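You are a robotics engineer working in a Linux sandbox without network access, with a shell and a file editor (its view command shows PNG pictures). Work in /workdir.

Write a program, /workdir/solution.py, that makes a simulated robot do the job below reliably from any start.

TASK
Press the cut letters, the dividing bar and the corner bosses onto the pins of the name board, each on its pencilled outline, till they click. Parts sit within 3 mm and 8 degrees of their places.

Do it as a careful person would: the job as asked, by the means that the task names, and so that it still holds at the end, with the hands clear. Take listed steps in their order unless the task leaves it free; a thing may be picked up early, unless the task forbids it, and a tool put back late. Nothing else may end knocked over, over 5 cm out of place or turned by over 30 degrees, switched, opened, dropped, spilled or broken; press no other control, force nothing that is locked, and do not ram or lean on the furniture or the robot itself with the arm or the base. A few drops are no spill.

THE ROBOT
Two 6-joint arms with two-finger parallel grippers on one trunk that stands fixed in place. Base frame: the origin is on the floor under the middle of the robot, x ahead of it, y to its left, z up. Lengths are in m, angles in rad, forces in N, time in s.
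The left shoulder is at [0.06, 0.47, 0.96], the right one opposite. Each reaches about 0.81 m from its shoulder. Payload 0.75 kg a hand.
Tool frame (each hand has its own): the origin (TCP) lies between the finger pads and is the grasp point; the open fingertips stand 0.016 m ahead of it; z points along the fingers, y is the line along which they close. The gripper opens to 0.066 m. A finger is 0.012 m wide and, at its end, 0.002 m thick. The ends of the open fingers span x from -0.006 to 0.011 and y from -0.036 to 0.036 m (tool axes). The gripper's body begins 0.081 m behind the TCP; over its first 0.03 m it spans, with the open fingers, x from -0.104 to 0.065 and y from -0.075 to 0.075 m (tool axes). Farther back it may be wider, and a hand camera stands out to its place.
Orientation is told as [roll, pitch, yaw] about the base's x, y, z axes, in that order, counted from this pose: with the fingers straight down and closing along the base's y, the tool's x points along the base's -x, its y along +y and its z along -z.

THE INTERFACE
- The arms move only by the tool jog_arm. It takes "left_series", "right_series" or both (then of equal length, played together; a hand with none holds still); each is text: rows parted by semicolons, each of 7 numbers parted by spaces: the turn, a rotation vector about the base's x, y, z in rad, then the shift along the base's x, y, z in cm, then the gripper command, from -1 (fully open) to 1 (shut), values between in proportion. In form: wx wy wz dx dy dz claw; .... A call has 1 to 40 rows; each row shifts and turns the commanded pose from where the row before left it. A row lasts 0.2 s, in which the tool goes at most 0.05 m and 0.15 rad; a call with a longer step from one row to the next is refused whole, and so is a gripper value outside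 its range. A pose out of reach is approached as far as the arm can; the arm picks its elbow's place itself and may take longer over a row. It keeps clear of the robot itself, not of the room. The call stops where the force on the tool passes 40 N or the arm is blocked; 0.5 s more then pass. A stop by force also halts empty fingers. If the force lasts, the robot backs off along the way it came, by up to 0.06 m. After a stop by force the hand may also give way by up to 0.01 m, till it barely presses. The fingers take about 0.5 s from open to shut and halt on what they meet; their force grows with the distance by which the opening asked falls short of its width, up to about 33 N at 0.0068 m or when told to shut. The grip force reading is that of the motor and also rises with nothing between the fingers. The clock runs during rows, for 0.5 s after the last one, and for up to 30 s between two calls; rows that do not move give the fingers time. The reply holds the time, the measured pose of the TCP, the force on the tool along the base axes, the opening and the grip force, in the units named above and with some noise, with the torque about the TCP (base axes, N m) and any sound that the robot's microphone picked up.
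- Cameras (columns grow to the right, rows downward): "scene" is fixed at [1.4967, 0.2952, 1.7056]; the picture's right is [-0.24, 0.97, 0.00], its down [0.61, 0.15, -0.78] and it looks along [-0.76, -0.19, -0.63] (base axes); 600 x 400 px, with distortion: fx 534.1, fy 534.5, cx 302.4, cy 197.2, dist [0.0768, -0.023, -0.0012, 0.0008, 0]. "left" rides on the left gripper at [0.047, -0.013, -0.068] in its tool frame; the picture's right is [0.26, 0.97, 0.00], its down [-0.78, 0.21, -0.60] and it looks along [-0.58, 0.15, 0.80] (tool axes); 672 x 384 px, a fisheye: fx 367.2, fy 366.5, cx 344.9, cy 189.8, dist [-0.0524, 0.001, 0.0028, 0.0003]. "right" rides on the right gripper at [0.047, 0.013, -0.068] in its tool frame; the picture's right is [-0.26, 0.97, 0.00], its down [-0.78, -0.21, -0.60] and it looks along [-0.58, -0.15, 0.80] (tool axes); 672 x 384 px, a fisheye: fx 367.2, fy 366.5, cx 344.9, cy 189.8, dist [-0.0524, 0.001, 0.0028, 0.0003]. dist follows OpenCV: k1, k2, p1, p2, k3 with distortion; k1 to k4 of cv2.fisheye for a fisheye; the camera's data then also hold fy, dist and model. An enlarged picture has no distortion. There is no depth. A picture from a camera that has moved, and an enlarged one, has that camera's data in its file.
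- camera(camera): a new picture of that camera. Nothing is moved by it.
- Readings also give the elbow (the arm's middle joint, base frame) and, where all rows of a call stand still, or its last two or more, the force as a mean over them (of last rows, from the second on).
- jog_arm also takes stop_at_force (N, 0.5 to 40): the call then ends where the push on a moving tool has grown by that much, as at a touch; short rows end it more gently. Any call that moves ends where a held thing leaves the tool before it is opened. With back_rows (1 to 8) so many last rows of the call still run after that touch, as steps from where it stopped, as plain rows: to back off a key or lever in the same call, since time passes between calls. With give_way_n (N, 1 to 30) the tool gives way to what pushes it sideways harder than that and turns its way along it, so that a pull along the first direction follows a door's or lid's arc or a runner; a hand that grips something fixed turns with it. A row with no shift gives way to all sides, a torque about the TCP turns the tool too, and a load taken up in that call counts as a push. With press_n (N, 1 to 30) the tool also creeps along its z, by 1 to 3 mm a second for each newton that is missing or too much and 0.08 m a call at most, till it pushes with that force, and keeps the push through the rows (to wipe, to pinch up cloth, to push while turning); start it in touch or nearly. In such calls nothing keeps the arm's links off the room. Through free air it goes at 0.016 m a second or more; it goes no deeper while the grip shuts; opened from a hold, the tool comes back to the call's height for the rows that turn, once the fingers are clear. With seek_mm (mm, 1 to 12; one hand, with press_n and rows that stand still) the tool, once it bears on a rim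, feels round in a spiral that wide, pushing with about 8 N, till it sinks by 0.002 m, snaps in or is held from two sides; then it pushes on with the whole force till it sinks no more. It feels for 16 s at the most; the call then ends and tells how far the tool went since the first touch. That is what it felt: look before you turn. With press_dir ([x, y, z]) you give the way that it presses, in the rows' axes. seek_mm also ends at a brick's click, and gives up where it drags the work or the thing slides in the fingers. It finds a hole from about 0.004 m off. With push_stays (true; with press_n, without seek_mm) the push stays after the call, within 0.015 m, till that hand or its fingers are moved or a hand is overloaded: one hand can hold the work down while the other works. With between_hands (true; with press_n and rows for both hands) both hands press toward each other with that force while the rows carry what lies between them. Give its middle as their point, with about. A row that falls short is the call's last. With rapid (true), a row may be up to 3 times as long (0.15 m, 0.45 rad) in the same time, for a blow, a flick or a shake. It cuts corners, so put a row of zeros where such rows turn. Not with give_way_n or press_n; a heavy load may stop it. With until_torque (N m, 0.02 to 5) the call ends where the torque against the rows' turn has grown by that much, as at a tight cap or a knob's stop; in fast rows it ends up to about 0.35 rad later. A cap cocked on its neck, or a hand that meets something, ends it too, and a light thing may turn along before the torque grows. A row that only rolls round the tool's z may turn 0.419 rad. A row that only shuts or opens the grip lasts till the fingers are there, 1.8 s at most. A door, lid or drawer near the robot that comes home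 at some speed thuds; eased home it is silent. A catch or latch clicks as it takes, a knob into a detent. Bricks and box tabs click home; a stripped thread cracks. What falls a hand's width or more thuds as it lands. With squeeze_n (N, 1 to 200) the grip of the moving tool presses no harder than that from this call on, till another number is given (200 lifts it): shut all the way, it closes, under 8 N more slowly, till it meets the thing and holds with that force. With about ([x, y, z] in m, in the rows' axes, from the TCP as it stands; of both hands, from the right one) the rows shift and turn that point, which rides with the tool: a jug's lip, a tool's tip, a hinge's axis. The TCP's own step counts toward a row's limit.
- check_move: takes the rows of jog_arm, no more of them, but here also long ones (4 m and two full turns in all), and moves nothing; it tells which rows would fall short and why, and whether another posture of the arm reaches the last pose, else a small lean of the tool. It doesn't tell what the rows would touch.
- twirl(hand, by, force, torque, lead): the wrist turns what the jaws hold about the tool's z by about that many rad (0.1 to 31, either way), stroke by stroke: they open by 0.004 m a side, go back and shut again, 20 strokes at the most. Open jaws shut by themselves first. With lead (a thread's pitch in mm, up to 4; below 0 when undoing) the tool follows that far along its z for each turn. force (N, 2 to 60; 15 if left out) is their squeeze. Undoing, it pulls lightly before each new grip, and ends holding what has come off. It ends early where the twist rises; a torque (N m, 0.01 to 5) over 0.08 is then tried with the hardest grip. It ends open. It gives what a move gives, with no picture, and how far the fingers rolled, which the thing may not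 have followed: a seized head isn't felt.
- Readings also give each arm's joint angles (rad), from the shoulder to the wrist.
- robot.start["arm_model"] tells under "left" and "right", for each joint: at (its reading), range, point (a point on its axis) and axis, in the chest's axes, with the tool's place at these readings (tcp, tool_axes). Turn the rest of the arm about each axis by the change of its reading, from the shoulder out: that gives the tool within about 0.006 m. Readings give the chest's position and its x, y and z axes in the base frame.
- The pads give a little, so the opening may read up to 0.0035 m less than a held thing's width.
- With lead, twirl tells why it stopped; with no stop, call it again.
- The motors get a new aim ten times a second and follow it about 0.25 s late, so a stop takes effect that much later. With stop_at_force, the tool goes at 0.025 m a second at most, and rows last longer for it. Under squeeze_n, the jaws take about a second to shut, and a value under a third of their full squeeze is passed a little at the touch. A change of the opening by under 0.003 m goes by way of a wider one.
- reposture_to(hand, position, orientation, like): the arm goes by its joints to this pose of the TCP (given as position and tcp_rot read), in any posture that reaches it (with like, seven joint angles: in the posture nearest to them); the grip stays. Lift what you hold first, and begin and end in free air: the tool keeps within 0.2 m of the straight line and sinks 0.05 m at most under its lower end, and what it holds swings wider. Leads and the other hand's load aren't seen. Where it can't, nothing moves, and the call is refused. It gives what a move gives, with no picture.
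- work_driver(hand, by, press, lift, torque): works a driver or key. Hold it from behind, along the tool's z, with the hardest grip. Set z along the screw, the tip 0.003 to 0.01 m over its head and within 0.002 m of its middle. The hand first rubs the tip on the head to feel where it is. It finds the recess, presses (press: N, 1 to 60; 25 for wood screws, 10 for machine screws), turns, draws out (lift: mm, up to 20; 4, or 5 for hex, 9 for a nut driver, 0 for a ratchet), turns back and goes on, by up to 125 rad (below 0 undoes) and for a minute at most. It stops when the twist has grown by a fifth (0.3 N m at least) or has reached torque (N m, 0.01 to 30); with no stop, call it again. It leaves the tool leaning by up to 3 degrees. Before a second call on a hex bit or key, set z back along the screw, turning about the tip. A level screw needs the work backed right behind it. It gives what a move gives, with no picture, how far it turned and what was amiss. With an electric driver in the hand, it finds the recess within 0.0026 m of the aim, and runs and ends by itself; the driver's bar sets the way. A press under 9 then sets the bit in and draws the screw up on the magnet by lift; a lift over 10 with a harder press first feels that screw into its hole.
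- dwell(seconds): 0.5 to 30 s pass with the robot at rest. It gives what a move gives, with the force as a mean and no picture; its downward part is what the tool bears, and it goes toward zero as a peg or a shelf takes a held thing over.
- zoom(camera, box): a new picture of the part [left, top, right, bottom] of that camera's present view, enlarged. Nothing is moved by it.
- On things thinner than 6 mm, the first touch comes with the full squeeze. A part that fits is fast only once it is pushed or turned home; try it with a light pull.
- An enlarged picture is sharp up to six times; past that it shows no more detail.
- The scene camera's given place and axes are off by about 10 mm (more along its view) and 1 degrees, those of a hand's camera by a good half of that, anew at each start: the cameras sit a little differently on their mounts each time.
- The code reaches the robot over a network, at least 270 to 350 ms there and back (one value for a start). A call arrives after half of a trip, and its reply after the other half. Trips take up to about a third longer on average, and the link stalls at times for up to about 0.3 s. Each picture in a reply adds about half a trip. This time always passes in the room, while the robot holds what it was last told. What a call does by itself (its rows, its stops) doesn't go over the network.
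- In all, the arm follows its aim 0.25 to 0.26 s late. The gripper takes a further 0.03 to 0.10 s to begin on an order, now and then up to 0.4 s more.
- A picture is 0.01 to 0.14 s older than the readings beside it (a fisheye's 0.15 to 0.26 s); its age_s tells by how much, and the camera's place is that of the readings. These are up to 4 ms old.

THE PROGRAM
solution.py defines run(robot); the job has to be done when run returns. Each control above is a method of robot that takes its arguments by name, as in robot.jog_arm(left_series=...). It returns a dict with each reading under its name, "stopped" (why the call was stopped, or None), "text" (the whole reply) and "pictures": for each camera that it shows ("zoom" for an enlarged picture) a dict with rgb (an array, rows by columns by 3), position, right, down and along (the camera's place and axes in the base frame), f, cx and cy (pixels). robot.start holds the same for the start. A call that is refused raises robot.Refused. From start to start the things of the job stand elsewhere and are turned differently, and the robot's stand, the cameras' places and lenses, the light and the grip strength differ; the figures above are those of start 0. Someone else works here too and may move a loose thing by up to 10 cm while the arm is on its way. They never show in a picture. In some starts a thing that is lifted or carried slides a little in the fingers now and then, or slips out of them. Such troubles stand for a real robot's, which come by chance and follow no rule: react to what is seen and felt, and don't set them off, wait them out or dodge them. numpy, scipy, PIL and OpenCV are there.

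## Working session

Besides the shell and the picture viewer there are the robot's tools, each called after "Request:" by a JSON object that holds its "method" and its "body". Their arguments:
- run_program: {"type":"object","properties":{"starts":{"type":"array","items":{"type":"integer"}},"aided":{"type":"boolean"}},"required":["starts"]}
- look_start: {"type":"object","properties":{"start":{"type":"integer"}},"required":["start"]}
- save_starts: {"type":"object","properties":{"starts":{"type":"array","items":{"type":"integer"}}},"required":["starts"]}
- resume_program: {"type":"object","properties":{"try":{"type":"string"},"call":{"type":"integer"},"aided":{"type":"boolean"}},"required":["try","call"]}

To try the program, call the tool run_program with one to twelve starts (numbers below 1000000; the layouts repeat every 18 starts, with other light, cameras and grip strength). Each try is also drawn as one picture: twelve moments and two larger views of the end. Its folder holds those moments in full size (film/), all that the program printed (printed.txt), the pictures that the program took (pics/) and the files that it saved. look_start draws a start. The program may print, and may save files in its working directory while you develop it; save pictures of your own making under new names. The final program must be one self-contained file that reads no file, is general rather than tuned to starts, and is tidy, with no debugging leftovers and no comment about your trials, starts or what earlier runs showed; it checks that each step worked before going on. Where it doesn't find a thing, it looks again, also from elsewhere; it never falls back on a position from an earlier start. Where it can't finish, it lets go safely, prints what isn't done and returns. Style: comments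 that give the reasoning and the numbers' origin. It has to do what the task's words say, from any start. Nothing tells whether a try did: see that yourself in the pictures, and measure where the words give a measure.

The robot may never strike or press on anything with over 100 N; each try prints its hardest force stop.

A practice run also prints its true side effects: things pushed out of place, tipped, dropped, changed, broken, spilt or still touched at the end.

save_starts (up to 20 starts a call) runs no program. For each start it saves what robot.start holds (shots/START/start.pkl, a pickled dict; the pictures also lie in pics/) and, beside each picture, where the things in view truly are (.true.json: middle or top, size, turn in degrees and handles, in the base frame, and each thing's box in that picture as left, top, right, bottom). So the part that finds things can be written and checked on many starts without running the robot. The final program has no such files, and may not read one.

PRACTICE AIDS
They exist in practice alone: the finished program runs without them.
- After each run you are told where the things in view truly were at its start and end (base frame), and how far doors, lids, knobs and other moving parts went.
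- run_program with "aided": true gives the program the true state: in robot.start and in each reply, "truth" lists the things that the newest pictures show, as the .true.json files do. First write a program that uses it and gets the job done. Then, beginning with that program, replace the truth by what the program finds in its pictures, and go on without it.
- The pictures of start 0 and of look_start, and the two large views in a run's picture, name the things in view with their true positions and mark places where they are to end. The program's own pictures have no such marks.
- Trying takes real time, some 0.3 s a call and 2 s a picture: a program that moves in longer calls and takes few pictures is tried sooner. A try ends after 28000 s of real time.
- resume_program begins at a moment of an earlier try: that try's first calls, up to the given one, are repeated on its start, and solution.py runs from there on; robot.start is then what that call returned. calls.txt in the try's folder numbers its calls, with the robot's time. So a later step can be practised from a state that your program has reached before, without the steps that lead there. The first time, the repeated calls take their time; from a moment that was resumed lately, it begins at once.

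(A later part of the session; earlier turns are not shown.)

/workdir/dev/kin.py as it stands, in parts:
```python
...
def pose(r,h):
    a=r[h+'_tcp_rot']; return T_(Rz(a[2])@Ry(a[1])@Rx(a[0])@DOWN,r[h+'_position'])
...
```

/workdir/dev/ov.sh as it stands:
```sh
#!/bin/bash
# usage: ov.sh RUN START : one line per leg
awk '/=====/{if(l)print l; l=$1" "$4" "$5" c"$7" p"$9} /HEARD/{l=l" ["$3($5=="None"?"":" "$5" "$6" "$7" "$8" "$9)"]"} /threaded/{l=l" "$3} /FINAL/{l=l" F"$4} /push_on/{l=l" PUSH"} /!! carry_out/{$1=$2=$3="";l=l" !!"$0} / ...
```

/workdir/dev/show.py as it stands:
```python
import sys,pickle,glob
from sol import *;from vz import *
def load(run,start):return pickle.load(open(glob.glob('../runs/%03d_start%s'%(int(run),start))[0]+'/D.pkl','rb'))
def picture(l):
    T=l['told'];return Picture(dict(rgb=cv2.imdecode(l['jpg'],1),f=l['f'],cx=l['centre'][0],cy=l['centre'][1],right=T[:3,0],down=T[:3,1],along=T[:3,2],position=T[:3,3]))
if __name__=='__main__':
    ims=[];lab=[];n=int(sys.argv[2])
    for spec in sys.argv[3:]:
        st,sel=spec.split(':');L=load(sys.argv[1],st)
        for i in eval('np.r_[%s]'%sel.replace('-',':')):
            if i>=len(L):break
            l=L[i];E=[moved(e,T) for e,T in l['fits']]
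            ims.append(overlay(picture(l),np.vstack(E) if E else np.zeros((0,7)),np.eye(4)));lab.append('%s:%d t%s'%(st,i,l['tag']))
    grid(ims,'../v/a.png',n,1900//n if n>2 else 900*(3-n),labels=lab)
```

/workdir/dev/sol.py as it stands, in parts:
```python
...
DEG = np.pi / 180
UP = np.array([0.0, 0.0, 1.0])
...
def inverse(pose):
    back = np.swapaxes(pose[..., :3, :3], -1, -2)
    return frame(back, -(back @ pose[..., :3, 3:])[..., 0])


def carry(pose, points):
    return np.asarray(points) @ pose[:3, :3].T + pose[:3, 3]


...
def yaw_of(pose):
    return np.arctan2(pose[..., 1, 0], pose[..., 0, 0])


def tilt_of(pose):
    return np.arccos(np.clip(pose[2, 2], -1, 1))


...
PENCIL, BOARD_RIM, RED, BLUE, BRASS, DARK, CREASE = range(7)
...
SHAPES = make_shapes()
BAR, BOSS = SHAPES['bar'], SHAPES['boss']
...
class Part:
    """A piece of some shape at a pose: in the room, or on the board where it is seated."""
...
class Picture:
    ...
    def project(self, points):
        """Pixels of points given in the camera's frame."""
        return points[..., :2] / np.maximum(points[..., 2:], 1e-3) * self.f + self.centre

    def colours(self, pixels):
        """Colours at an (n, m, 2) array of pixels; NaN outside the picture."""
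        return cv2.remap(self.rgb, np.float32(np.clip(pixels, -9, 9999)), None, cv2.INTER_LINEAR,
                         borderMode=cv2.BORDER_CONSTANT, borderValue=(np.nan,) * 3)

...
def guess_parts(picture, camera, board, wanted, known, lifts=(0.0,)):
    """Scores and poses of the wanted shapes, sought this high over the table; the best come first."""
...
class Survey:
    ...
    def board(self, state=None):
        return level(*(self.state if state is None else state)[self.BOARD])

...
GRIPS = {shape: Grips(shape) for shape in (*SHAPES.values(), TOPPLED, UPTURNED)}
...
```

```bash
cd /workdir/dev; bash ov.sh 31 24 | tail -12; grep -n "DROP\|stock\|!!" ../runs/031_start24/trace.txt | cut -c1-260 | tail -30; tail -60 ../runs/031_start24/trace.txt | cut -c1-150
```

```text
278 left o c0.2 p7 True [snap] F0.27
366 right o c6.4 pNone
418 left o c0.2 p2 True [snap] F0.19
492 left la c0.3 p5 True [snap] F0.25
560 left ya c0.8 p6 !!   the ya has left the fingers
604 left ya c1.2 p6 True [snap] F0.04
703 left aa c3.9 p0 !!   the aa has left the fingers
735 left na c3.1 p1 [None stopped in row 33 (left] !!   the left arm stopped: stopped in row 33 (left hand): the held thing left the tool; the commanded pose is now the measured one
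801 left na c1.5 p1 True [snap] F0.08
906 right da c7.6 pNone !!   the da has left the fingers
970 left aa c43.8 p0 !!   the fingers did not get down beside the aa
1042 left aa c46.0 p0 !!   the fingers did not get down beside the aa
46:  120     stock [('bar', 511, -287, 743, 0), ('na', 693, 270, 743, -173), ('ya', 509, 329, 742, 86), ('la', 422, 395, 743, 173), ('da', 649, -118, 743, -5), ('o', 540, 509, 742, 117), ('boss', 610, 366, 743, 0), ('boss', 693, 370, 743, 0), ('o', 634, -352, 
375:  595    DROP ya [('letter', [693, 274, 748], 3), ('letter', [467, 142, 767], 14), ('weight', [765, 115, 763], 0)]
376:  595    !! carry_to the ya has left the fingers
377:  595   !! carry_out the ya has left the fingers
381:  604  take_stock 
383:  604    stock [('bar', 509, -288, 742, 179), ('na', 693, 270, 742, -173), ('da', 648, -118, 741, -5), ('boss', 609, 366, 741, 0), ('boss', 692, 371, 741, 0), ('aa', 445, -123, 741, -69), ('boss', 532, -118, 741, 0), ('boss', 647, -191, 741, 0), ('ya', 460
462:  726    DROP aa [('letter', [693, 274, 748], 3), ('weight', [765, 115, 763], 0)]
463:  726    !! carry_to the aa has left the fingers
464:  726   !! carry_out the aa has left the fingers
468:  735  take_stock 
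470:  735    stock [('bar', 510, -288, 742, 179), ('na', 693, 270, 742, -173), ('da', 648, -118, 741, -5), ('aa', 494, 68, 751, -77), ('boss', 609, 366, 741, 0), ('boss', 692, 371, 742, 0), ('boss', 532, -118, 741, 0), ('boss', 647, -191, 741, 0)] missing [] b
482:  791    !! carry_to the left arm stopped: stopped in row 33 (left hand): the held thing left the tool; the commanded pose is now the measured one
483:  791   !! carry_out the left arm stopped: stopped in row 33 (left hand): the held thing left the tool; the commanded pose is now the measured one
487:  801  take_stock 
489:  801    stock [('bar', 509, -288, 742, 179), ('na', 514, 330, 741, 74), ('da', 648, -118, 741, -5), ('aa', 494, 68, 751, -77), ('boss', 609, 366, 741, 0), ('boss', 692, 371, 741, 0), ('boss', 532, -118, 741, 0), ('boss', 647, -191, 741, 0)] missing [] boa
576:  960    DROP da [('letter', [463, -277, 758], 24)]
577:  960    !! carry_to the da has left the fingers
578:  960   !! carry_out the da has left the fingers
582:  970  take_stock 
584:  970    stock [('aa', 495, 67, 751, -77), ('boss', 609, 366, 742, 0), ('boss', 692, 371, 742, 0), ('boss', 532, -117, 742, 0), ('boss', 647, -191, 742, 0), ('da', 449, -287, 743, 141), ('bar', 512, -288, 742, 0)] missing [] board [  490.68   108.05   753.
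596: 1032    !! take the fingers did not get down beside the aa
597: 1032   !! carry_out the fingers did not get down beside the aa
601: 1042  take_stock 
603: 1042    stock [('aa', 493, 67, 750, -75), ('boss', 609, 366, 742, 0), ('boss', 692, 371, 742, 0), ('boss', 532, -117, 742, 0), ('boss', 647, -191, 742, 0), ('da', 449, -287, 743, 141), ('bar', 512, -288, 742, 0)] missing [] board [  490.48   107.99   753.
615: 1102    !! take the fingers did not get down beside the aa
616: 1102   !! carry_out the fingers did not get down beside the aa
668: 1251    !! calibrate the right arm could not be calibrated
725: 1426    !! calibrate the right arm could not be calibrated
769: 1570    !! calibrate the right arm could not be calibrated
770: 1570   !! measure_all the board could not be measured
 1395       search [5] 0.65 104 [-0.07  0.01 -0.    0.22 -0.01  0.47]
 1395       search [5] 0.65 104 [-0.07  0.01 -0.    0.22 -0.01  0.47]
 1395       search [5] 0.65 104 [-0.07  0.01 -0.    0.22 -0.01  0.47]
 1395       fit [0, 1, 2, 6] 0.63 1189 [-0.23 -0.17  0.2   0.87 -1.11 -0.07]
 1411      pic 74
 1411       search [5] 0.80 134 [-0.12  0.06 -0.01  0.57  0.1   0.01]
 1411       search [5] 0.80 134 [-0.12  0.06 -0.01  0.57  0.1   0.01]
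 1411       search [5] 0.80 134 [-0.12  0.06 -0.01  0.57  0.1   0.01]
 1411       fit [0, 1, 2, 6] 0.68 835 [ 0.16 -0.07 -0.35  1.06  0.98 -0.69]
 1426      pic 75
 1426       search [5] 0.69 113 [-0.09  0.05  0.06  0.82  0.28 -0.36]
 1426       search [5] 0.69 113 [-0.09  0.05  0.06  0.82  0.28 -0.36]
 1426       search [5] 0.69 113 [-0.09  0.05  0.06  0.82  0.28 -0.36]
 1426       fit [0, 1, 2, 6] 0.81 511 [0.19 0.11 0.06 1.02 2.29 1.2 ]
 1426    !! calibrate the right arm could not be calibrated
 1426   scene 
 1434   calibrate 
 1446      pic 76
 1446       search [5] 0.86 137 [-0.05 -0.06 -0.21 -0.24  9.62  3.56]
 1446       search [5] 0.86 137 [-0.05 -0.06 -0.21 -0.24  9.62  3.56]
 1446       search [5] 0.86 137 [-0.05 -0.06 -0.21 -0.24  9.62  3.56]
 1446       fit [0, 1, 2, 6] 0.76 1303 [-0.38 -1.25  0.37 -2.27 -4.02 -3.02]
 1461      pic 77
 1461       search [5] 0.66 82 [ 0.14  0.04  0.1  -0.12 -0.05  0.14]
 1461       search [5] 0.66 82 [ 0.14  0.04  0.1  -0.12 -0.05  0.14]
 1461       search [5] 0.66 82 [ 0.14  0.04  0.1  -0.12 -0.05  0.14]
 1461       fit [0, 1, 2, 6] 0.81 1192 [ 1.43 -0.33  0.8  -1.64  7.62  3.24]
 1473      pic 78
 1473       search [5] 0.85 138 [ 0.04 -0.03  0.03 -0.46  0.36  0.96]
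 1473       search [5] 0.85 138 [ 0.04 -0.03  0.03 -0.46  0.36  0.96]
 1473       search [5] 0.85 138 [ 0.04 -0.03  0.03 -0.46  0.36  0.96]
 1473       fit [0, 1, 2, 6] 0.79 1290 [-0.12 -0.05 -0.04  2.15 -0.23  1.06]
 1473     state [  7.86  -4.25   4.13 -35.99  23.62  25.44  -3.17  -0.26   1.57  -9.26  -0.35  -5.22  -1.17  -1.72  -0.02   0.62  -0.85   0.07] [ 0.49
 1482   calibrate 
 1494      pic 79
 1494       search [5] 0.72 117 [ 0.23  0.35 -0.03 -0.24 -1.75  1.18]
 1494       search [5] 0.72 117 [ 0.23  0.35 -0.03 -0.24 -1.75  1.18]
 1494       search [5] 0.72 117 [ 0.23  0.35 -0.03 -0.24 -1.75  1.18]
 1510      pic 80
 1510       search [5] 0.84 131 [ 0.42  0.36 -0.08 -0.54 -1.8   1.7 ]
 1510       search [5] 0.84 131 [ 0.42  0.36 -0.08 -0.54 -1.8   1.7 ]
 1510       search [5] 0.84 131 [ 0.42  0.36 -0.08 -0.54 -1.8   1.7 ]
 1525      pic 81
 1525       search [5] 0.69 116 [ 0.39  0.33  0.01 -0.56 -1.85  1.85]
 1525       search [5] 0.69 116 [ 0.4   0.32  0.02 -0.56 -1.85  1.85]
 1525       search [5] 0.69 115 [ 0.4   0.31  0.02 -0.56 -1.84  1.86]
 1540      pic 82
 1540       search [5] 0.63 100 [ 0.32  0.38 -0.17 -0.91 -1.99  2.6 ]
 1540       search [5] 0.63 100 [ 0.32  0.38 -0.17 -0.91 -1.99  2.6 ]
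 1540       search [5] 0.63 100 [ 0.32  0.38 -0.17 -0.91 -1.99  2.6 ]
 1556      pic 83
 1556       search [5] 0.82 137 [ 0.3   0.61  0.02 -0.32 -1.78  1.4 ]
 1556       search [5] 0.82 137 [ 0.3   0.61  0.02 -0.32 -1.78  1.4 ]
 1556       search [5] 0.82 137 [ 0.3   0.61  0.02 -0.32 -1.78  1.4 ]
 1570      pic 84
 1570       search [5] 0.75 121 [ -0.36  -0.01  -3.46   6.29  -2.95 -15.04]
 1570       search [5] 0.75 121 [ -0.36  -0.02  -3.47   6.29  -2.95 -15.04]
 1570       search [5] 0.75 121 [ -0.36  -0.01  -3.47   6.29  -2.95 -15.04]
 1570    !! calibrate the right arm could not be calibrated
 1570   !! measure_all the board could not be measured
```

```bash
cd /workdir/dev; bash ov.sh 31 22 | tail -22; grep -n "DROP" ../runs/031_start22/trace.txt | cut -c1-260 | tail -30
```

```text
1030 left ya c0.5 p6 !!   the ya has left the fingers
1076 left ya c14.3 p6 True [snap] F0.08
1172 left la c5.6 pNone !!   the la has left the fingers
1214 left la c0.4 p5 True [snap] F0.09
1310 left o c2.5 p2 True [snap] slid F0.21
1382 left na c9.0 pNone
1426 left na c3.5 p1 True [snap] slid F0.27
1503 right da c11.9 pNone
1558 right da c6.6 p3 True [snap] F0.29
1648 right bar c8.3 pNone
1696 left bar c2.3 p8 !!   the bar has left the fingers
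1739 left bar c2.8 p8 !!   the fingers did not shut to the width of the bar
1786 left bar c3.9 p8 !!   the left camera shows no bar where it was
1995 left bar c47.0 pNone !!   the left arm is badly placed for the next move
2034 left bar c6.0 p8 !!   the fingers did not shut to the width of the bar
2081 left bar c23.3 pNone !!   the bar has left the fingers
2278 left boss c0.1 p11 !!   the boss has left the fingers
2329 right boss c0.2 p12 !!   the boss has left the fingers
2384 left boss c0.4 p11 [thud, STOP None   ] !!   the boss has left the fingers LOOK
2707 right boss c0.5 p12 True [snap] F0.24
2772 left boss c2.1 p11 True [snap] F0.15
2855 right boss c5.8 p10 True [snap] F0.33 LOOK LOOK LOOK
55:  191    DROP ni [('letter', [508, -293, 753], 16)]
217:  497    DROP aa [('letter', [506, -119, 754], 25), ('weight', [815, 115, 763], 0)]
262:  594    DROP da []
404:  913    DROP o [('weight', [815, 115, 763], 0)]
501: 1066    DROP ya [('letter', [523, 84, 762], 14), ('weight', [815, 115, 763], 0)]
583: 1204    DROP la []
920: 1728    DROP bar [('weight', [815, 115, 763], 0)]
1060: 2131    DROP bar [('bar', [502, 266, 746], 90)]
1127: 2319    DROP boss [('bar', [502, 266, 746], 90)]
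1149: 2374    DROP boss [('bar', [502, 266, 746], 90), ('weight', [815, 115, 763], 0)]
1171: 2427    DROP boss [('bar', [502, 266, 746], 90), ('boss', [299, 345, 9], 87)]
```

```bash
cd /workdir/dev; sed -n 585,670p ../runs/031_start24/trace.txt | cut -c1-150 | uniq; python3 show.py 31 4 24:58-60,64-70; cat ../src/50_survey.py
```

```text
  970    pic 52
  970  carry_out ===== left aa cost 43.8 place 0 from [494.51  67.35 750.65] to [-81.4  39.1   0. ] lean 30 real 967
  970   approach 
 1014      pic 53
 1014       search [2, 6] 0.89 298 [ 0.33  0.09 -0.02 -0.14  3.47  3.48]
 1014   take 
 1020      settled 3 [-1.92  0.64 -2.45] sag [-1. 27.  8. -2. -1. -4.] F [ 3.3 -1.8 -4.8]
 1023      settled 2 [-3.16  2.07 -7.69] sag [-1.  7.  8. -2. -3. -1.] F [-1.9  3.5 10.8]
 1026      settled 2 [-3.75  2.47 -7.45] sag [-1. -9.  8. -2. -3. -1.] F [-12.7  11.8  18.3]
 1029      settled 2 [-3.66  2.45 -7.17] sag [ -5. -22.  -0.  18.  -3.  -1.] F [-5.5  5.6 24.7]
 1032      settled 2 [-3.96  2.62 -6.78] sag [ -6. -34. -11.  28.  -3. -20.] F [ 3.6  0.3 30.1]
 1032    !! take the fingers did not get down beside the aa
 1032   !! carry_out the fingers did not get down beside the aa
 1032  put_back 
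 1032   release 
 1035  scene 
 1042  take_stock 
 1042   look_around 
 1042    stock [('aa', 493, 67, 750, -75), ('boss', 609, 366, 742, 0), ('boss', 692, 371, 742, 0), ('boss', 532, -117, 742, 0), ('boss', 647, -191, 74
 1042    pic 54
 1042  carry_out ===== left aa cost 46.0 place 0 from [492.95  66.97 750.2 ] to [-81.4  39.1   0. ] lean 30 real 1049
 1042   approach 
 1085      pic 55
 1085       search [2, 6] 0.88 297 [ 0.83 -0.1   0.1   0.09  3.02  3.6 ]
 1085   take 
 1091      settled 3 [-0.79  2.17 -0.65] sag [ -3.  24.  10.   6.   4. -11.] F [ 7.6 -5.5 -3.4]
 1094      settled 2 [-2.7   2.65 -8.08] sag [-2.  4.  9.  7.  1. -7.] F [-2.9  2.7 12.4]
 1097      settled 2 [-2.71  2.44 -7.88] sag [ -2. -14.   9.   5.  -3. -11.] F [-8.9  4.5 17.1]
 1100      settled 2 [-3.28  2.8  -7.68] sag [ -3. -28.  -2.  10.  -3. -11.] F [-4.5  4.6 24.6]
 1102      settled 2 [-3.43  2.55 -7.08] sag [ -3. -42. -11.   9.  -3. -11.] F [-0.9  1.  34.3]
 1102    !! take the fingers did not get down beside the aa
 1102   !! carry_out the fingers did not get down beside the aa
 1102  put_back 
 1102   release 
 1106  measure_all 
 1106   scene 
 1112   calibrate 
 1125      pic 56
 1125       search [5] 0.86 138 [-0.17 -0.05 -0.26 -1.1  10.    5.4 ]
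 1125       fit [0, 1, 2, 6] 0.78 1289 [-0.36 -1.11  0.36 -2.68 -4.31 -1.18]
 1139      pic 57
 1139       search [5] 0.64 78 [-0.2  -0.02 -0.19  0.07 -0.06 -0.11]
 1139       fit [0, 1, 2, 6] 0.82 1194 [ 1.56 -0.28  0.97 -2.63  9.31  3.25]
 1152      pic 58
 1152       search [5] 0.88 142 [-0.14 -0.03 -0.12  0.54 -0.1  -1.  ]
 1152       fit [0, 1, 2, 6] 0.80 1328 [-0.17 -0.06 -0.    1.95  0.23  1.08]
 1152     state [  5.11  -5.43   4.73 -36.43  24.02  28.99  -3.23  -2.29   1.74  -9.07  -0.31  -5.62  -1.67  -1.61  -0.01   0.46  -1.01   0.02] [ 0.49
 1161   calibrate 
 1173      pic 59
 1173       search [5] 0.83 134 [ 0.25  0.39 -0.07 -0.59 -1.86  1.86]
 1190      pic 60
 1190       search [5] 0.95 147 [ 0.35  0.29 -0.2  -1.4  -2.15  3.53]
 1190       fit [0, 1, 2, 6] 0.67 1070 [-0.18  0.09 -1.6   9.06  5.78 -3.68]
 1204      pic 61
 1204       search [5] 0.71 119 [-0.03  0.13  0.14  0.87  0.23 -1.66]
 1204       fit [0, 1, 2, 6] 0.74 685 [ 0.9  -0.19 -0.03 -3.54  0.1   1.15]
 1221      pic 62
 1221       search [5] 0.69 111 [-0.02  0.03  0.01  1.03  0.24 -1.04]
 1221       fit [0, 1, 2, 6] 0.63 1226 [-0.22 -0.17  0.19  1.04 -0.94 -0.42]
 1237      pic 63
 1237       search [5] 0.67 111 [ 0.07  0.04  0.03  1.04  0.23 -0.82]
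 1237       search [5] 0.67 111 [ 0.06  0.04  0.03  1.04  0.23 -0.82]
 1237       fit [0, 1, 2, 6] 0.68 840 [ 0.15 -0.1  -0.32  1.05  0.65 -1.01]
 1251      pic 64
 1251       search [5] 0.64 105 [-0.14  0.05  0.04  1.06  0.38 -0.76]
 1251       fit [0, 1, 2, 6] 0.81 511 [0.23 0.11 0.05 0.8  2.37 1.2 ]
 1251    !! calibrate the right arm could not be calibrated
 1251   scene 
 1260   calibrate 
# ---------------------------------------------------------------------------------------------
# Calibration. The joints read a few degrees wrong and the cameras sit a little off, but these
# errors stay the same for a whole start, so every view of the board refines them.
# ---------------------------------------------------------------------------------------------

# A finger's corners (mm) in the tool frame, y counted outwards from the pad; from its silhouette.
FINGER_TIP = np.array([(x, y, 16) for x in (-3.9, 6.1) for y in (0.1, 1.7)]) * MM
FINGER_TAPER = (np.array([(x, y, -14) for x in (-14.4, 12.0) for y in (3.0, 15.1)]) * MM
                - FINGER_TIP) / (30 * MM)


def finger_corners(opening, side, length):
    corners = np.vstack([FINGER_TIP, FINGER_TIP + FINGER_TAPER * length])
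    return (corners + (0, opening / 2, 0)) * (1, side, 1)


def finger_edges(opening, eye):
    edges = np.vstack([silhouette(finger_corners(opening, side, 30 * MM), eye, DARK)
                       for side in (-1, 1)])
    return edges[edges[:, 2] > -12 * MM]


class Survey:
    """A Kalman filter over each arm's joint offsets, camera mount and base, and the board's place."""
    JOINTS = {'left': slice(0, 6), 'right': slice(18, 24)}
    MOUNTS = {'left': slice(6, 12), 'right': slice(24, 30)}
    BASES = {'left': slice(12, 18), 'right': slice(30, 36)}
    BOARD = slice(36, 40)       # x, y, z and yaw

    def __init__(self, scene_camera):
        self.scene_camera = scene_camera
        self.forget()

    def forget(self):
        """Begin anew. The hand lies 2 to 6 degrees and some millimetres from where it is read."""
        joints = [0.025, 0.01, 0.01, 0.05, 0.04, 0.05]
        mount = [0.6 * DEG] * 3 + [4 * MM] * 3
        base = [0.005, 0.005, 0.001, 6 * MM, 6 * MM, 3 * MM]
        self.state = np.zeros(40)
        self.cov = np.diag(np.array((joints + mount + base) * 2 + [0] * 4) ** 2)

    def board(self, state=None):
        return level(*(self.state if state is None else state)[self.BOARD])

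    def table(self, state=None):
        return self.board(state)[2, 3] - BOARD_THICKNESS

    def loosen_board(self, shift, turn, height=0.0):
        """The board lies loose: allow for its having been moved by about this much."""
        self.cov[self.BOARD, self.BOARD] += np.diag([shift, shift, height, turn]) ** 2

    def move_board(self, pose, shift, turn):
        """The board has been slid to this pose, give or take the shift and turn."""
        self.state[self.BOARD] = *pose[:2, 3], self.board()[2, 3], yaw_of(pose)
        self.loosen_board(shift, turn)

    def mount(self, arm, state=None):
        return arm.mount @ nudge((self.state if state is None else state)[self.MOUNTS[arm.name]])

    def base(self, arm, state=None):
        shoulder = frame(position=SHOULDER[arm.name])
        change = (self.state if state is None else state)[self.BASES[arm.name]]
        return shoulder @ nudge(change) @ inverse(shoulder)

    def tool(self, arm, state=None, joints=None):
        """Where the tool truly is when the joints read like this (or as they do now)."""
        offsets = (self.state if state is None else state)[self.JOINTS[arm.name]]
        return self.base(arm, state) @ forward(arm.name, (arm.joints if joints is None else joints) + offsets)

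    def joints_for(self, arm, pose):
        return backward(arm.name, inverse(self.base(arm)) @ pose) - self.state[self.JOINTS[arm.name]]

    def camera(self, arm, state=None):
        return self.tool(arm, state) @ self.mount(arm, state)

    def slope(self, view):
        pose = view(self.state)
        return pose, np.column_stack([change_between(pose, view(self.state + step)) / 1e-5
                                      for step in np.eye(len(self.state)) * 1e-5])

    def expect(self, view, noise):
        """Pose and covariance of view(state), a thing's pose in a camera with this noise."""
        pose, slope = self.slope(view)
        into_thing = adjoint(inverse(pose))
        return pose, slope @ self.cov @ slope.T + into_thing @ noise @ into_thing.T

    def learn(self, view, prior, result):
        """Take in a fit that was made with the prior from expect, or with a wider one."""
        _, slope = self.slope(view)
        gain = self.cov @ slope.T @ np.linalg.inv(prior)
        state = self.state
        for _ in range(3):
            state = self.state + gain @ (change_between(view(state), result.pose)
                                         + slope @ (state - self.state))
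        self.state, self.cov = state, self.cov - gain @ (prior - result.cov) @ gain.T
```

View /workdir/v/a.png

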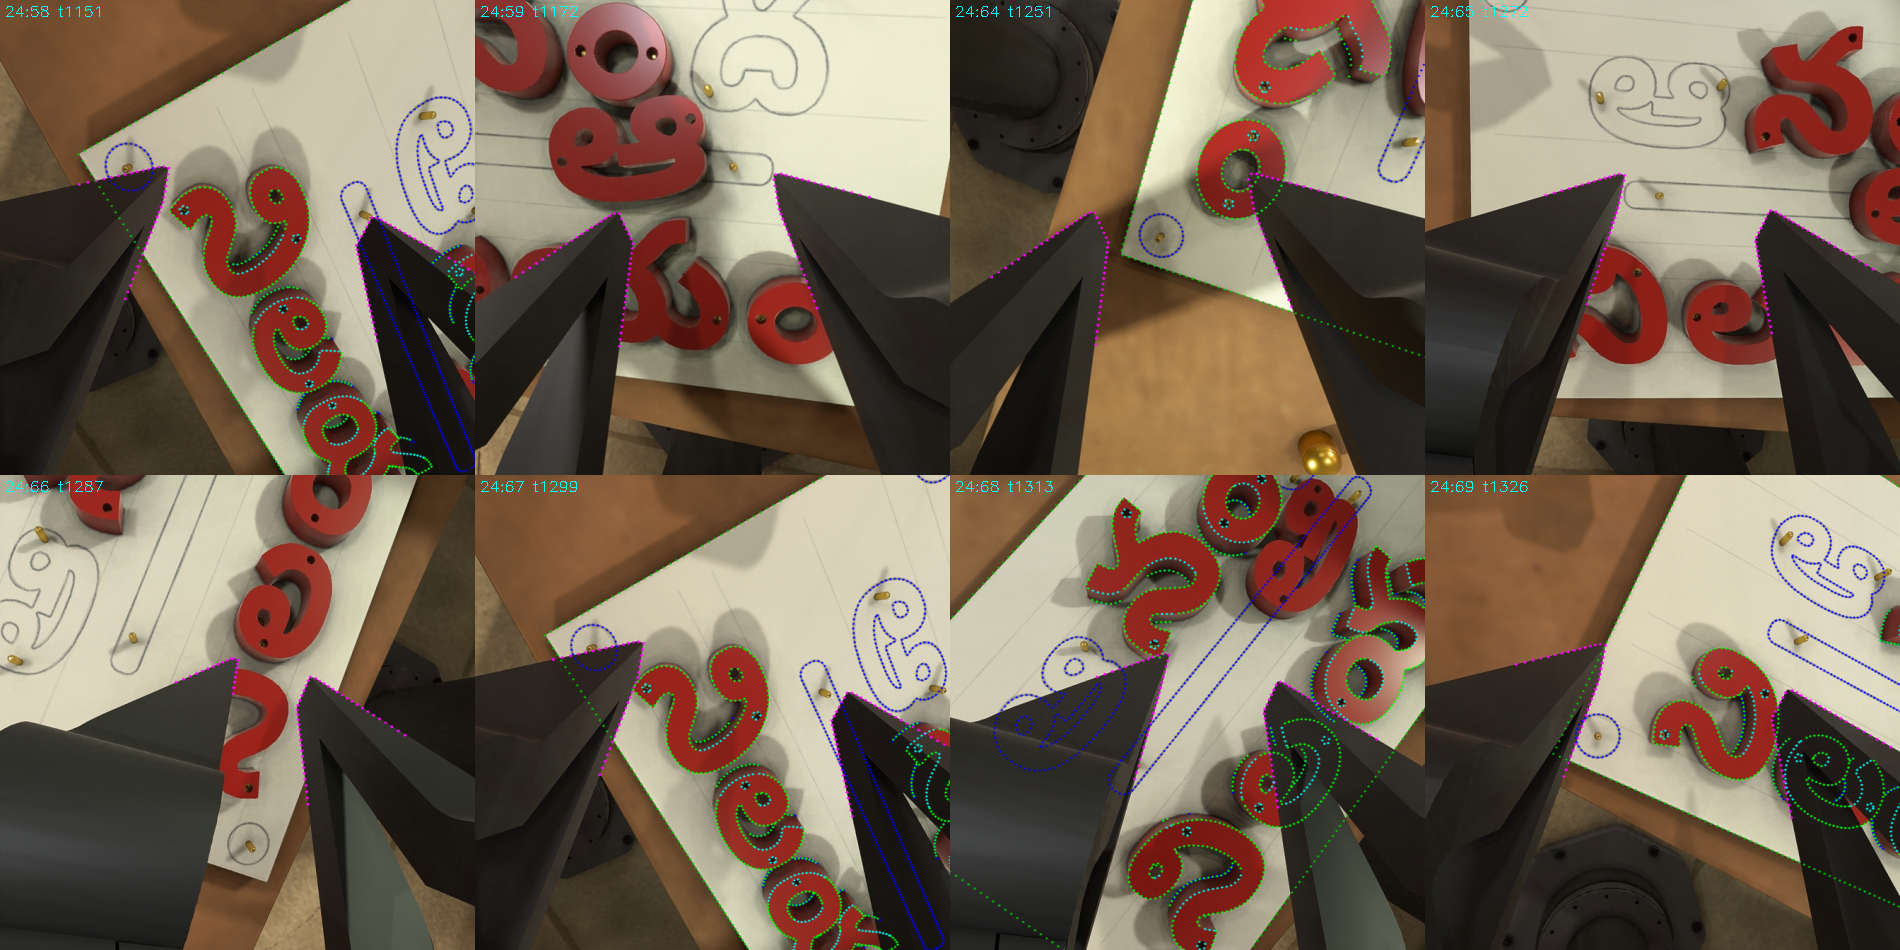

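```bash
cd /workdir/dev; sed -n 915,1062p ../runs/031_start22/trace.txt | cut -c1-170 | uniq | grep -v "search \[5\]\|fit \[0, 1" | head -90; python3 -c "
from sol import *
for n,s in SHAPES.items(): print(n, np.ptp(s.loops[0],axis=0)*1e3, len(GRIPS[s].poses), sorted(set(np.round(GRIPS[s].widths*1e3).astype(int).tolist())))
"
```

```text
 1709   take 
 1715      settled 3 [ 0.12  0.66 -0.81] sag [-5. 40. -6.  1.  7. -2.] F [ 8.2 -4.8 -4. ]
 1719      settled 2 [ 1.17 -0.26  0.49] sag [-4. 31.  5.  2. -5. -5.] F [-5.5  2.7  1.8]
 1720     opening 11.0 of 12.0 held-grip [-0.    0.18 -0.   -0.87 -0.    1.  ]
 1720   carry_to 
 1728    DROP bar [('weight', [815, 115, 763], 0)]
 1728    !! carry_to the bar has left the fingers
 1728   !! carry_out the bar has left the fingers
 1728  put_back 
 1728   release 
 1732  scene 
 1739  take_stock 
 1739   look_around 
 1739    stock [('boss', 488, 394, 743, 0), ('boss', 470, 356, 743, 0), ('boss', 619, -316, 743, 0), ('boss', 550, -178, 743, 0), ('bar', 501, 107, 765, 82)] missing [] b
 1739    pic 85
 1739  carry_out ===== left bar cost 2.8 place 8 from [500.52 107.34 765.28] to [0. 0. 0.] lean 39 real 1579
 1739   approach 
 1761      pic 86
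 1761       search [3, 6] 0.60 155 [ 0.01 -2.89  4.45  6.42 -7.17 35.6 ]
 1761       search [3, 6] 0.60 152 [ 0.   -3.19  4.54  6.99 -7.02 35.93]
 1761   take 
 1769      settled 3 [ 0.15  0.49 -1.87] sag [ -6.  29.  10.   3.  -0. -16.] F [ 2.7 -1.8 -3.3]
 1772      settled 2 [0.48 2.01 1.75] sag [-2. 30.  4.  1. -4. -3.] F [-5.5  1.5  2.6]
 1775      settled 2 [-0.82  0.27  0.85] sag [ 1. 33.  0.  1. -4. -3.] F [ 8.2 -3.  -3.7]
 1776    !! take the fingers did not shut to the width of the bar
 1776   !! carry_out the fingers did not shut to the width of the bar
 1776  put_back 
 1776   release 
 1780  scene 
 1786  take_stock 
 1786   look_around 
 1786    stock [('boss', 488, 394, 743, 0), ('boss', 470, 356, 743, 0), ('boss', 619, -316, 743, 0), ('boss', 550, -178, 743, 0), ('bar', 496, 104, 762, 68)] missing [] b
 1786    pic 87
 1786  carry_out ===== left bar cost 3.9 place 8 from [495.78 104.47 761.78] to [0. 0. 0.] lean 39 real 1626
 1786   approach 
 1809      pic 88
 1809       search [3, 6] 0.43 177 [ -0.08  17.43   5.52 -11.27  -7.91  26.03]
 1809       search [3, 6] 0.49 200 [ 0.01 20.9   3.92  9.62 -6.41 17.87]
 1809    !! approach the left camera shows no bar where it was
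 1809   !! carry_out the left camera shows no bar where it was
 1809  put_back 
 1809   release 
 1816  measure_all 
 1816   scene 
 1822   calibrate 
 1836      pic 89
 1852      pic 90
 1865      pic 91
 1880      pic 92
 1895      pic 93
 1895     state [ -5.22  -2.32  -8.05  13.48  -2.67 -43.21   4.08  -0.4    3.77  -1.03  -5.37   1.66  -0.25  -1.97   0.01  -0.06   0.01  -0.03] [ 0.56  0.08  0.76 -1.62]
 1906   calibrate 
 1918      pic 94
 1936      pic 95
 1950      pic 96
 1966      pic 97
 1983      pic 98
 1983     state [  7.01  -3.17   3.75  -3.82 -30.03  36.57  -2.21  -5.62 -10.82  -1.57   4.69  -3.54   0.41  -2.75   0.01  -0.4   -0.91   1.25] [ 0.56  0.08  0.75 -1.62]
 1983   scene 
 1995   take_stock 
 1995    look_around 
 1995     stock [('boss', 488, 393, 742, 0), ('boss', 470, 355, 742, 0), ('boss', 621, -316, 742, 0), ('boss', 551, -178, 742, 0), ('bar', 493, 93, 759, 87)] missing [] b
 1995     pic 99
 1995  carry_out ===== left bar cost 47.0 place None from [492.56  93.31 758.92] to [-249.26  -61.51  -12.  ] lean 10 real 1767
 1995   approach 
 2020      pic 100
 2020       search [3, 6] 0.52 214 [  0.07 -12.71  -1.44 -11.47  17.08  40.03]
 2020       search [3, 6] 0.53 214 [  0.13 -12.81  -1.44 -10.59  17.04  40.65]
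 2020   take 
 2020    !! take the left arm is badly placed for the next move
 2020   !! carry_out the left arm is badly placed for the next move
 2020  put_back 
 2020   release 
 2026  scene 
 2034  take_stock 
 2034   look_around 
 2034    stock [('boss', 488, 393, 742, 0), ('boss', 469, 355, 742, 0), ('boss', 620, -316, 742, 0), ('boss', 551, -178, 742, 0), ('bar', 496, 100, 761, 74)] missing [] b
 2034    pic 101
 2034  carry_out ===== left bar cost 6.0 place 8 from [495.87  99.89 761.21] to [0. 0. 0.] lean 24 real 1808
 2034   approach 
 2057      pic 102
 2057       search [3, 6] 0.58 130 [ 0.2  -4.87 11.46 -1.07 -0.94 39.92]
 2057       search [3, 6] 0.58 130 [ 0.2  -6.29 11.89 -2.11 -0.96 40.53]
 2057   take 
 2064      settled 3 [0.73 0.41 0.71] sag [-2. 34.  0.  3.  2. -9.] F [ 4.6 -2.3 -3.1]
 2068      settled 2 [ 1.13 -1.07  1.91] sag [-3. 32.  8.  4. -2. -5.] F [-8.8  5.   1.4]
 2070      settled 2 [0.67 0.41 0.48] sag [-5. 33.  8.  4. -2. -5.] F [-0.7  1.6 -4.8]
 2072    !! take the fingers did not shut to the width of the bar
 2072   !! carry_out the fingers did not shut to the width of the bar
 2072  put_back 
aa [60.1 36. ] 282 [27, 32, 33, 34, 35, 36, 37]
na [51.5 51.9] 366 [33, 38, 39, 40, 47, 49, 50, 51, 52, 53, 54]
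da [50.7 51.8] 486 [39, 40, 41, 42, 43, 46, 47, 48, 49, 50, 51, 52, 53]
ni [52.4 50.9] 300 [19, 20, 41, 43, 44, 45, 47, 48, 49, 50, 51, 52, 53, 54]
la [50.9 36. ] 570 [32, 33, 34, 35, 36, 37, 39, 40, 42, 43, 44, 45, 46, 47, 48, 49, 50, 51]
ya [90.1 51.9] 120 [36, 42, 43, 44, 45, 49, 50]
o [37.1 32.9] 324 [33, 34, 35, 36, 37]
bar [190.  12.] 45 [12]
boss [19. 19.] 9 [19]
```

```bash
cd /workdir/dev; python3 show.py 31 3 22:86,88,100,102,104,85
```

```text
(no output)
```

View /workdir/v/a.png

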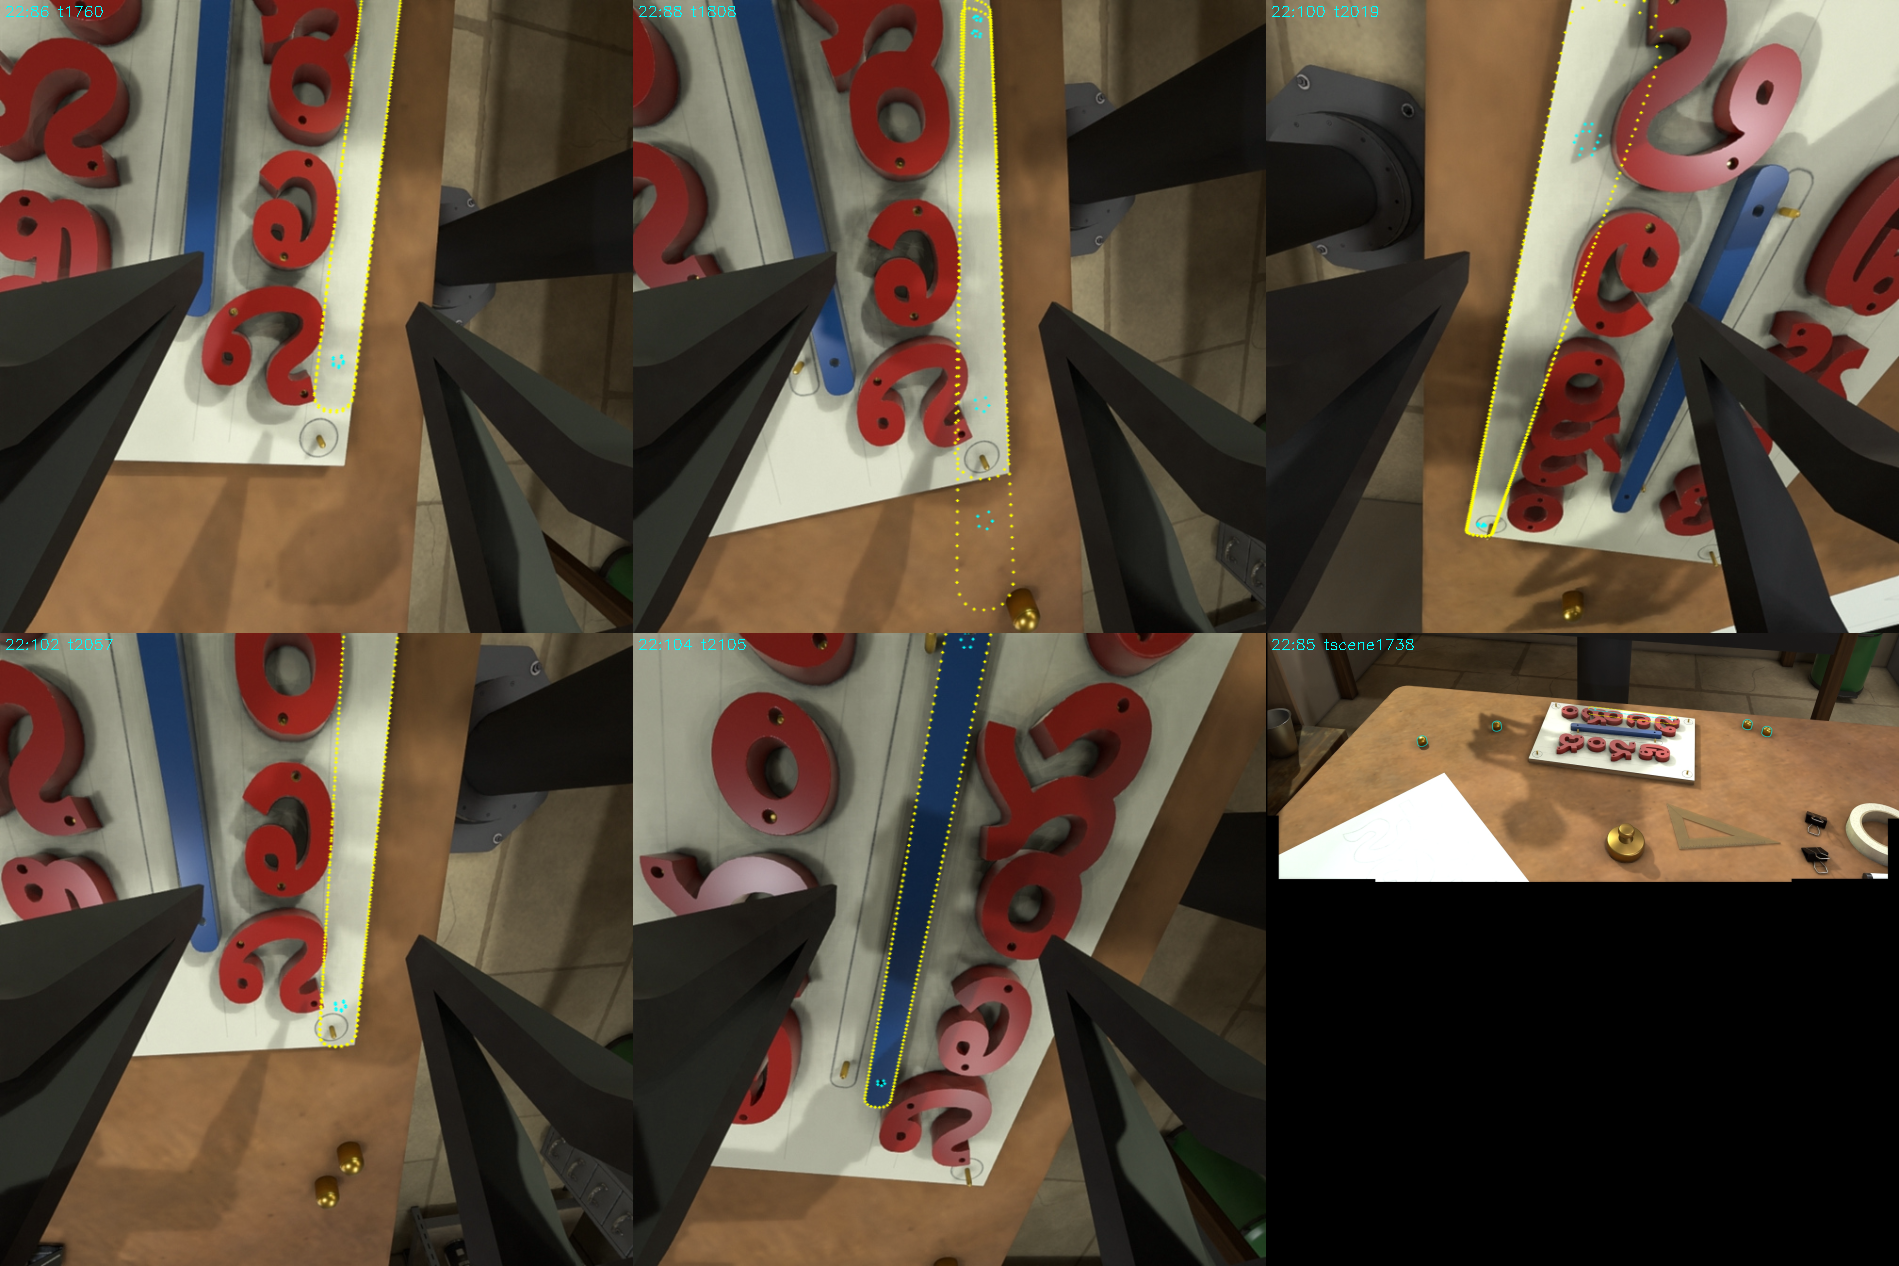

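```bash
cd /workdir/dev; cat > f4.py <<'EOF'
from show import *
np.set_printoptions(suppress=True,precision=2)
def hue(p,shape,pose):
    c=p.colours(p.project(carry(pose,shape.outline[:,:3]+shape.height/2*UP))[None])[0]
    return np.nanpercentile({RED:redness,BLUE:blueness,BRASS:brassiness}[shape.kind](c),[50,75,90])
L=load(31,22)
for i in (85,87,99,101):
    l=L[i];p=picture(l);cam=l['camera'];board=l['board']
    seated=[Part(SHAPES[n],board@q) for n,q in l['seated']]
    for s,q in guess_parts(p,cam,board,[BAR],seated)[:5]:
        print(i,round(s,2),(q.pose[:3,3]*1e3).round(),round(yaw_of(q.pose)/DEG),round(tilt_of(q.pose)/DEG),hue(p,BAR,inverse(cam)@q.pose))
# hue of true parts in all logged scenes
import collections
H=collections.defaultdict(list)
for d in sorted(glob.glob('../runs/02[4-7]_*')):
    try:L=pickle.load(open(d+'/D.pkl','rb'))
    except Exception:continue
    for l in L:
        if not l['tag'].startswith('scene'): continue
        p=picture(l)
        for e,T in l['fits']:
            k=int(e[:,6].min()); e=e[e[:,6]==k]; pts=e[:,:3].copy(); pts[:,2]=.006
            c=p.colours(p.project(carry(T,pts))[None])[0]
            H[k].append(np.nanpercentile({RED:redness,BLUE:blueness,BRASS:brassiness}[k](c),[50,75,90]))
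        break
for k,v in H.items(): print(k,len(v),np.percentile(v,[0,5,50],axis=0))
EOF
python3 f4.py
```

```text
85 1.25 [501. 108. 765.] 89 2 [-0.22 -0.06 -0.02]
85 1.22 [491.  49. 760.] 93 4 [-0.2  -0.06 -0.02]
85 1.17 [498.  80. 764.] 86 1 [-0.2  -0.06 -0.02]
85 1.17 [495. 129. 760.] 93 4 [-0.21 -0.02 -0.01]
85 1.14 [573.  80. 768.] 76 11 [-0.02  0.22  0.24]
87 1.25 [496. 105. 762.] 68 14 [-0.21 -0.05 -0.02]
87 1.22 [491.  49. 760.] 93 5 [-0.2  -0.06 -0.02]
87 1.18 [493.  75. 761.] 97 8 [-0.2  -0.05 -0.02]
87 1.17 [497. 129. 762.] 97 7 [-0.21 -0.02 -0.01]
87 1.14 [573.  80. 768.] 76 11 [-0.02  0.22  0.24]
99 1.25 [493.  92. 759.] 82 4 [-0.21 -0.07 -0.02]
99 1.22 [493. 119. 758.] 81 5 [-0.22 -0.03 -0.01]
99 1.17 [495.  39. 763.] 97 7 [-0.2  -0.05 -0.02]
99 1.17 [493.  66. 760.] 93 5 [-0.2  -0.05 -0.02]
99 1.12 [571.  79. 766.] 77 10 [-0.02  0.21  0.23]
101 1.17 [496. 100. 761.] 75 9 [-0.22 -0.05 -0.01]
101 1.14 [495. 122. 760.] 81 5 [-0.22 -0.03 -0.01]
101 1.14 [497.  67. 763.] 79 6 [-0.2  -0.05 -0.02]
101 1.12 [489.  43. 758.] 92 4 [-0.2  -0.06 -0.02]
101 1.09 [576.  79. 769.] 69 17 [-0.02  0.21  0.24]
4 40 [[0.31 0.47 0.53]
 [0.33 0.49 0.55]
 [0.44 0.55 0.63]]
2 80 [[0.01 0.06 0.18]
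 [0.13 0.34 0.43]
 [0.38 0.43 0.47]]
3 10 [[0.02 0.1  0.13]
 [0.1  0.16 0.18]
 [0.22 0.26 0.28]]
```

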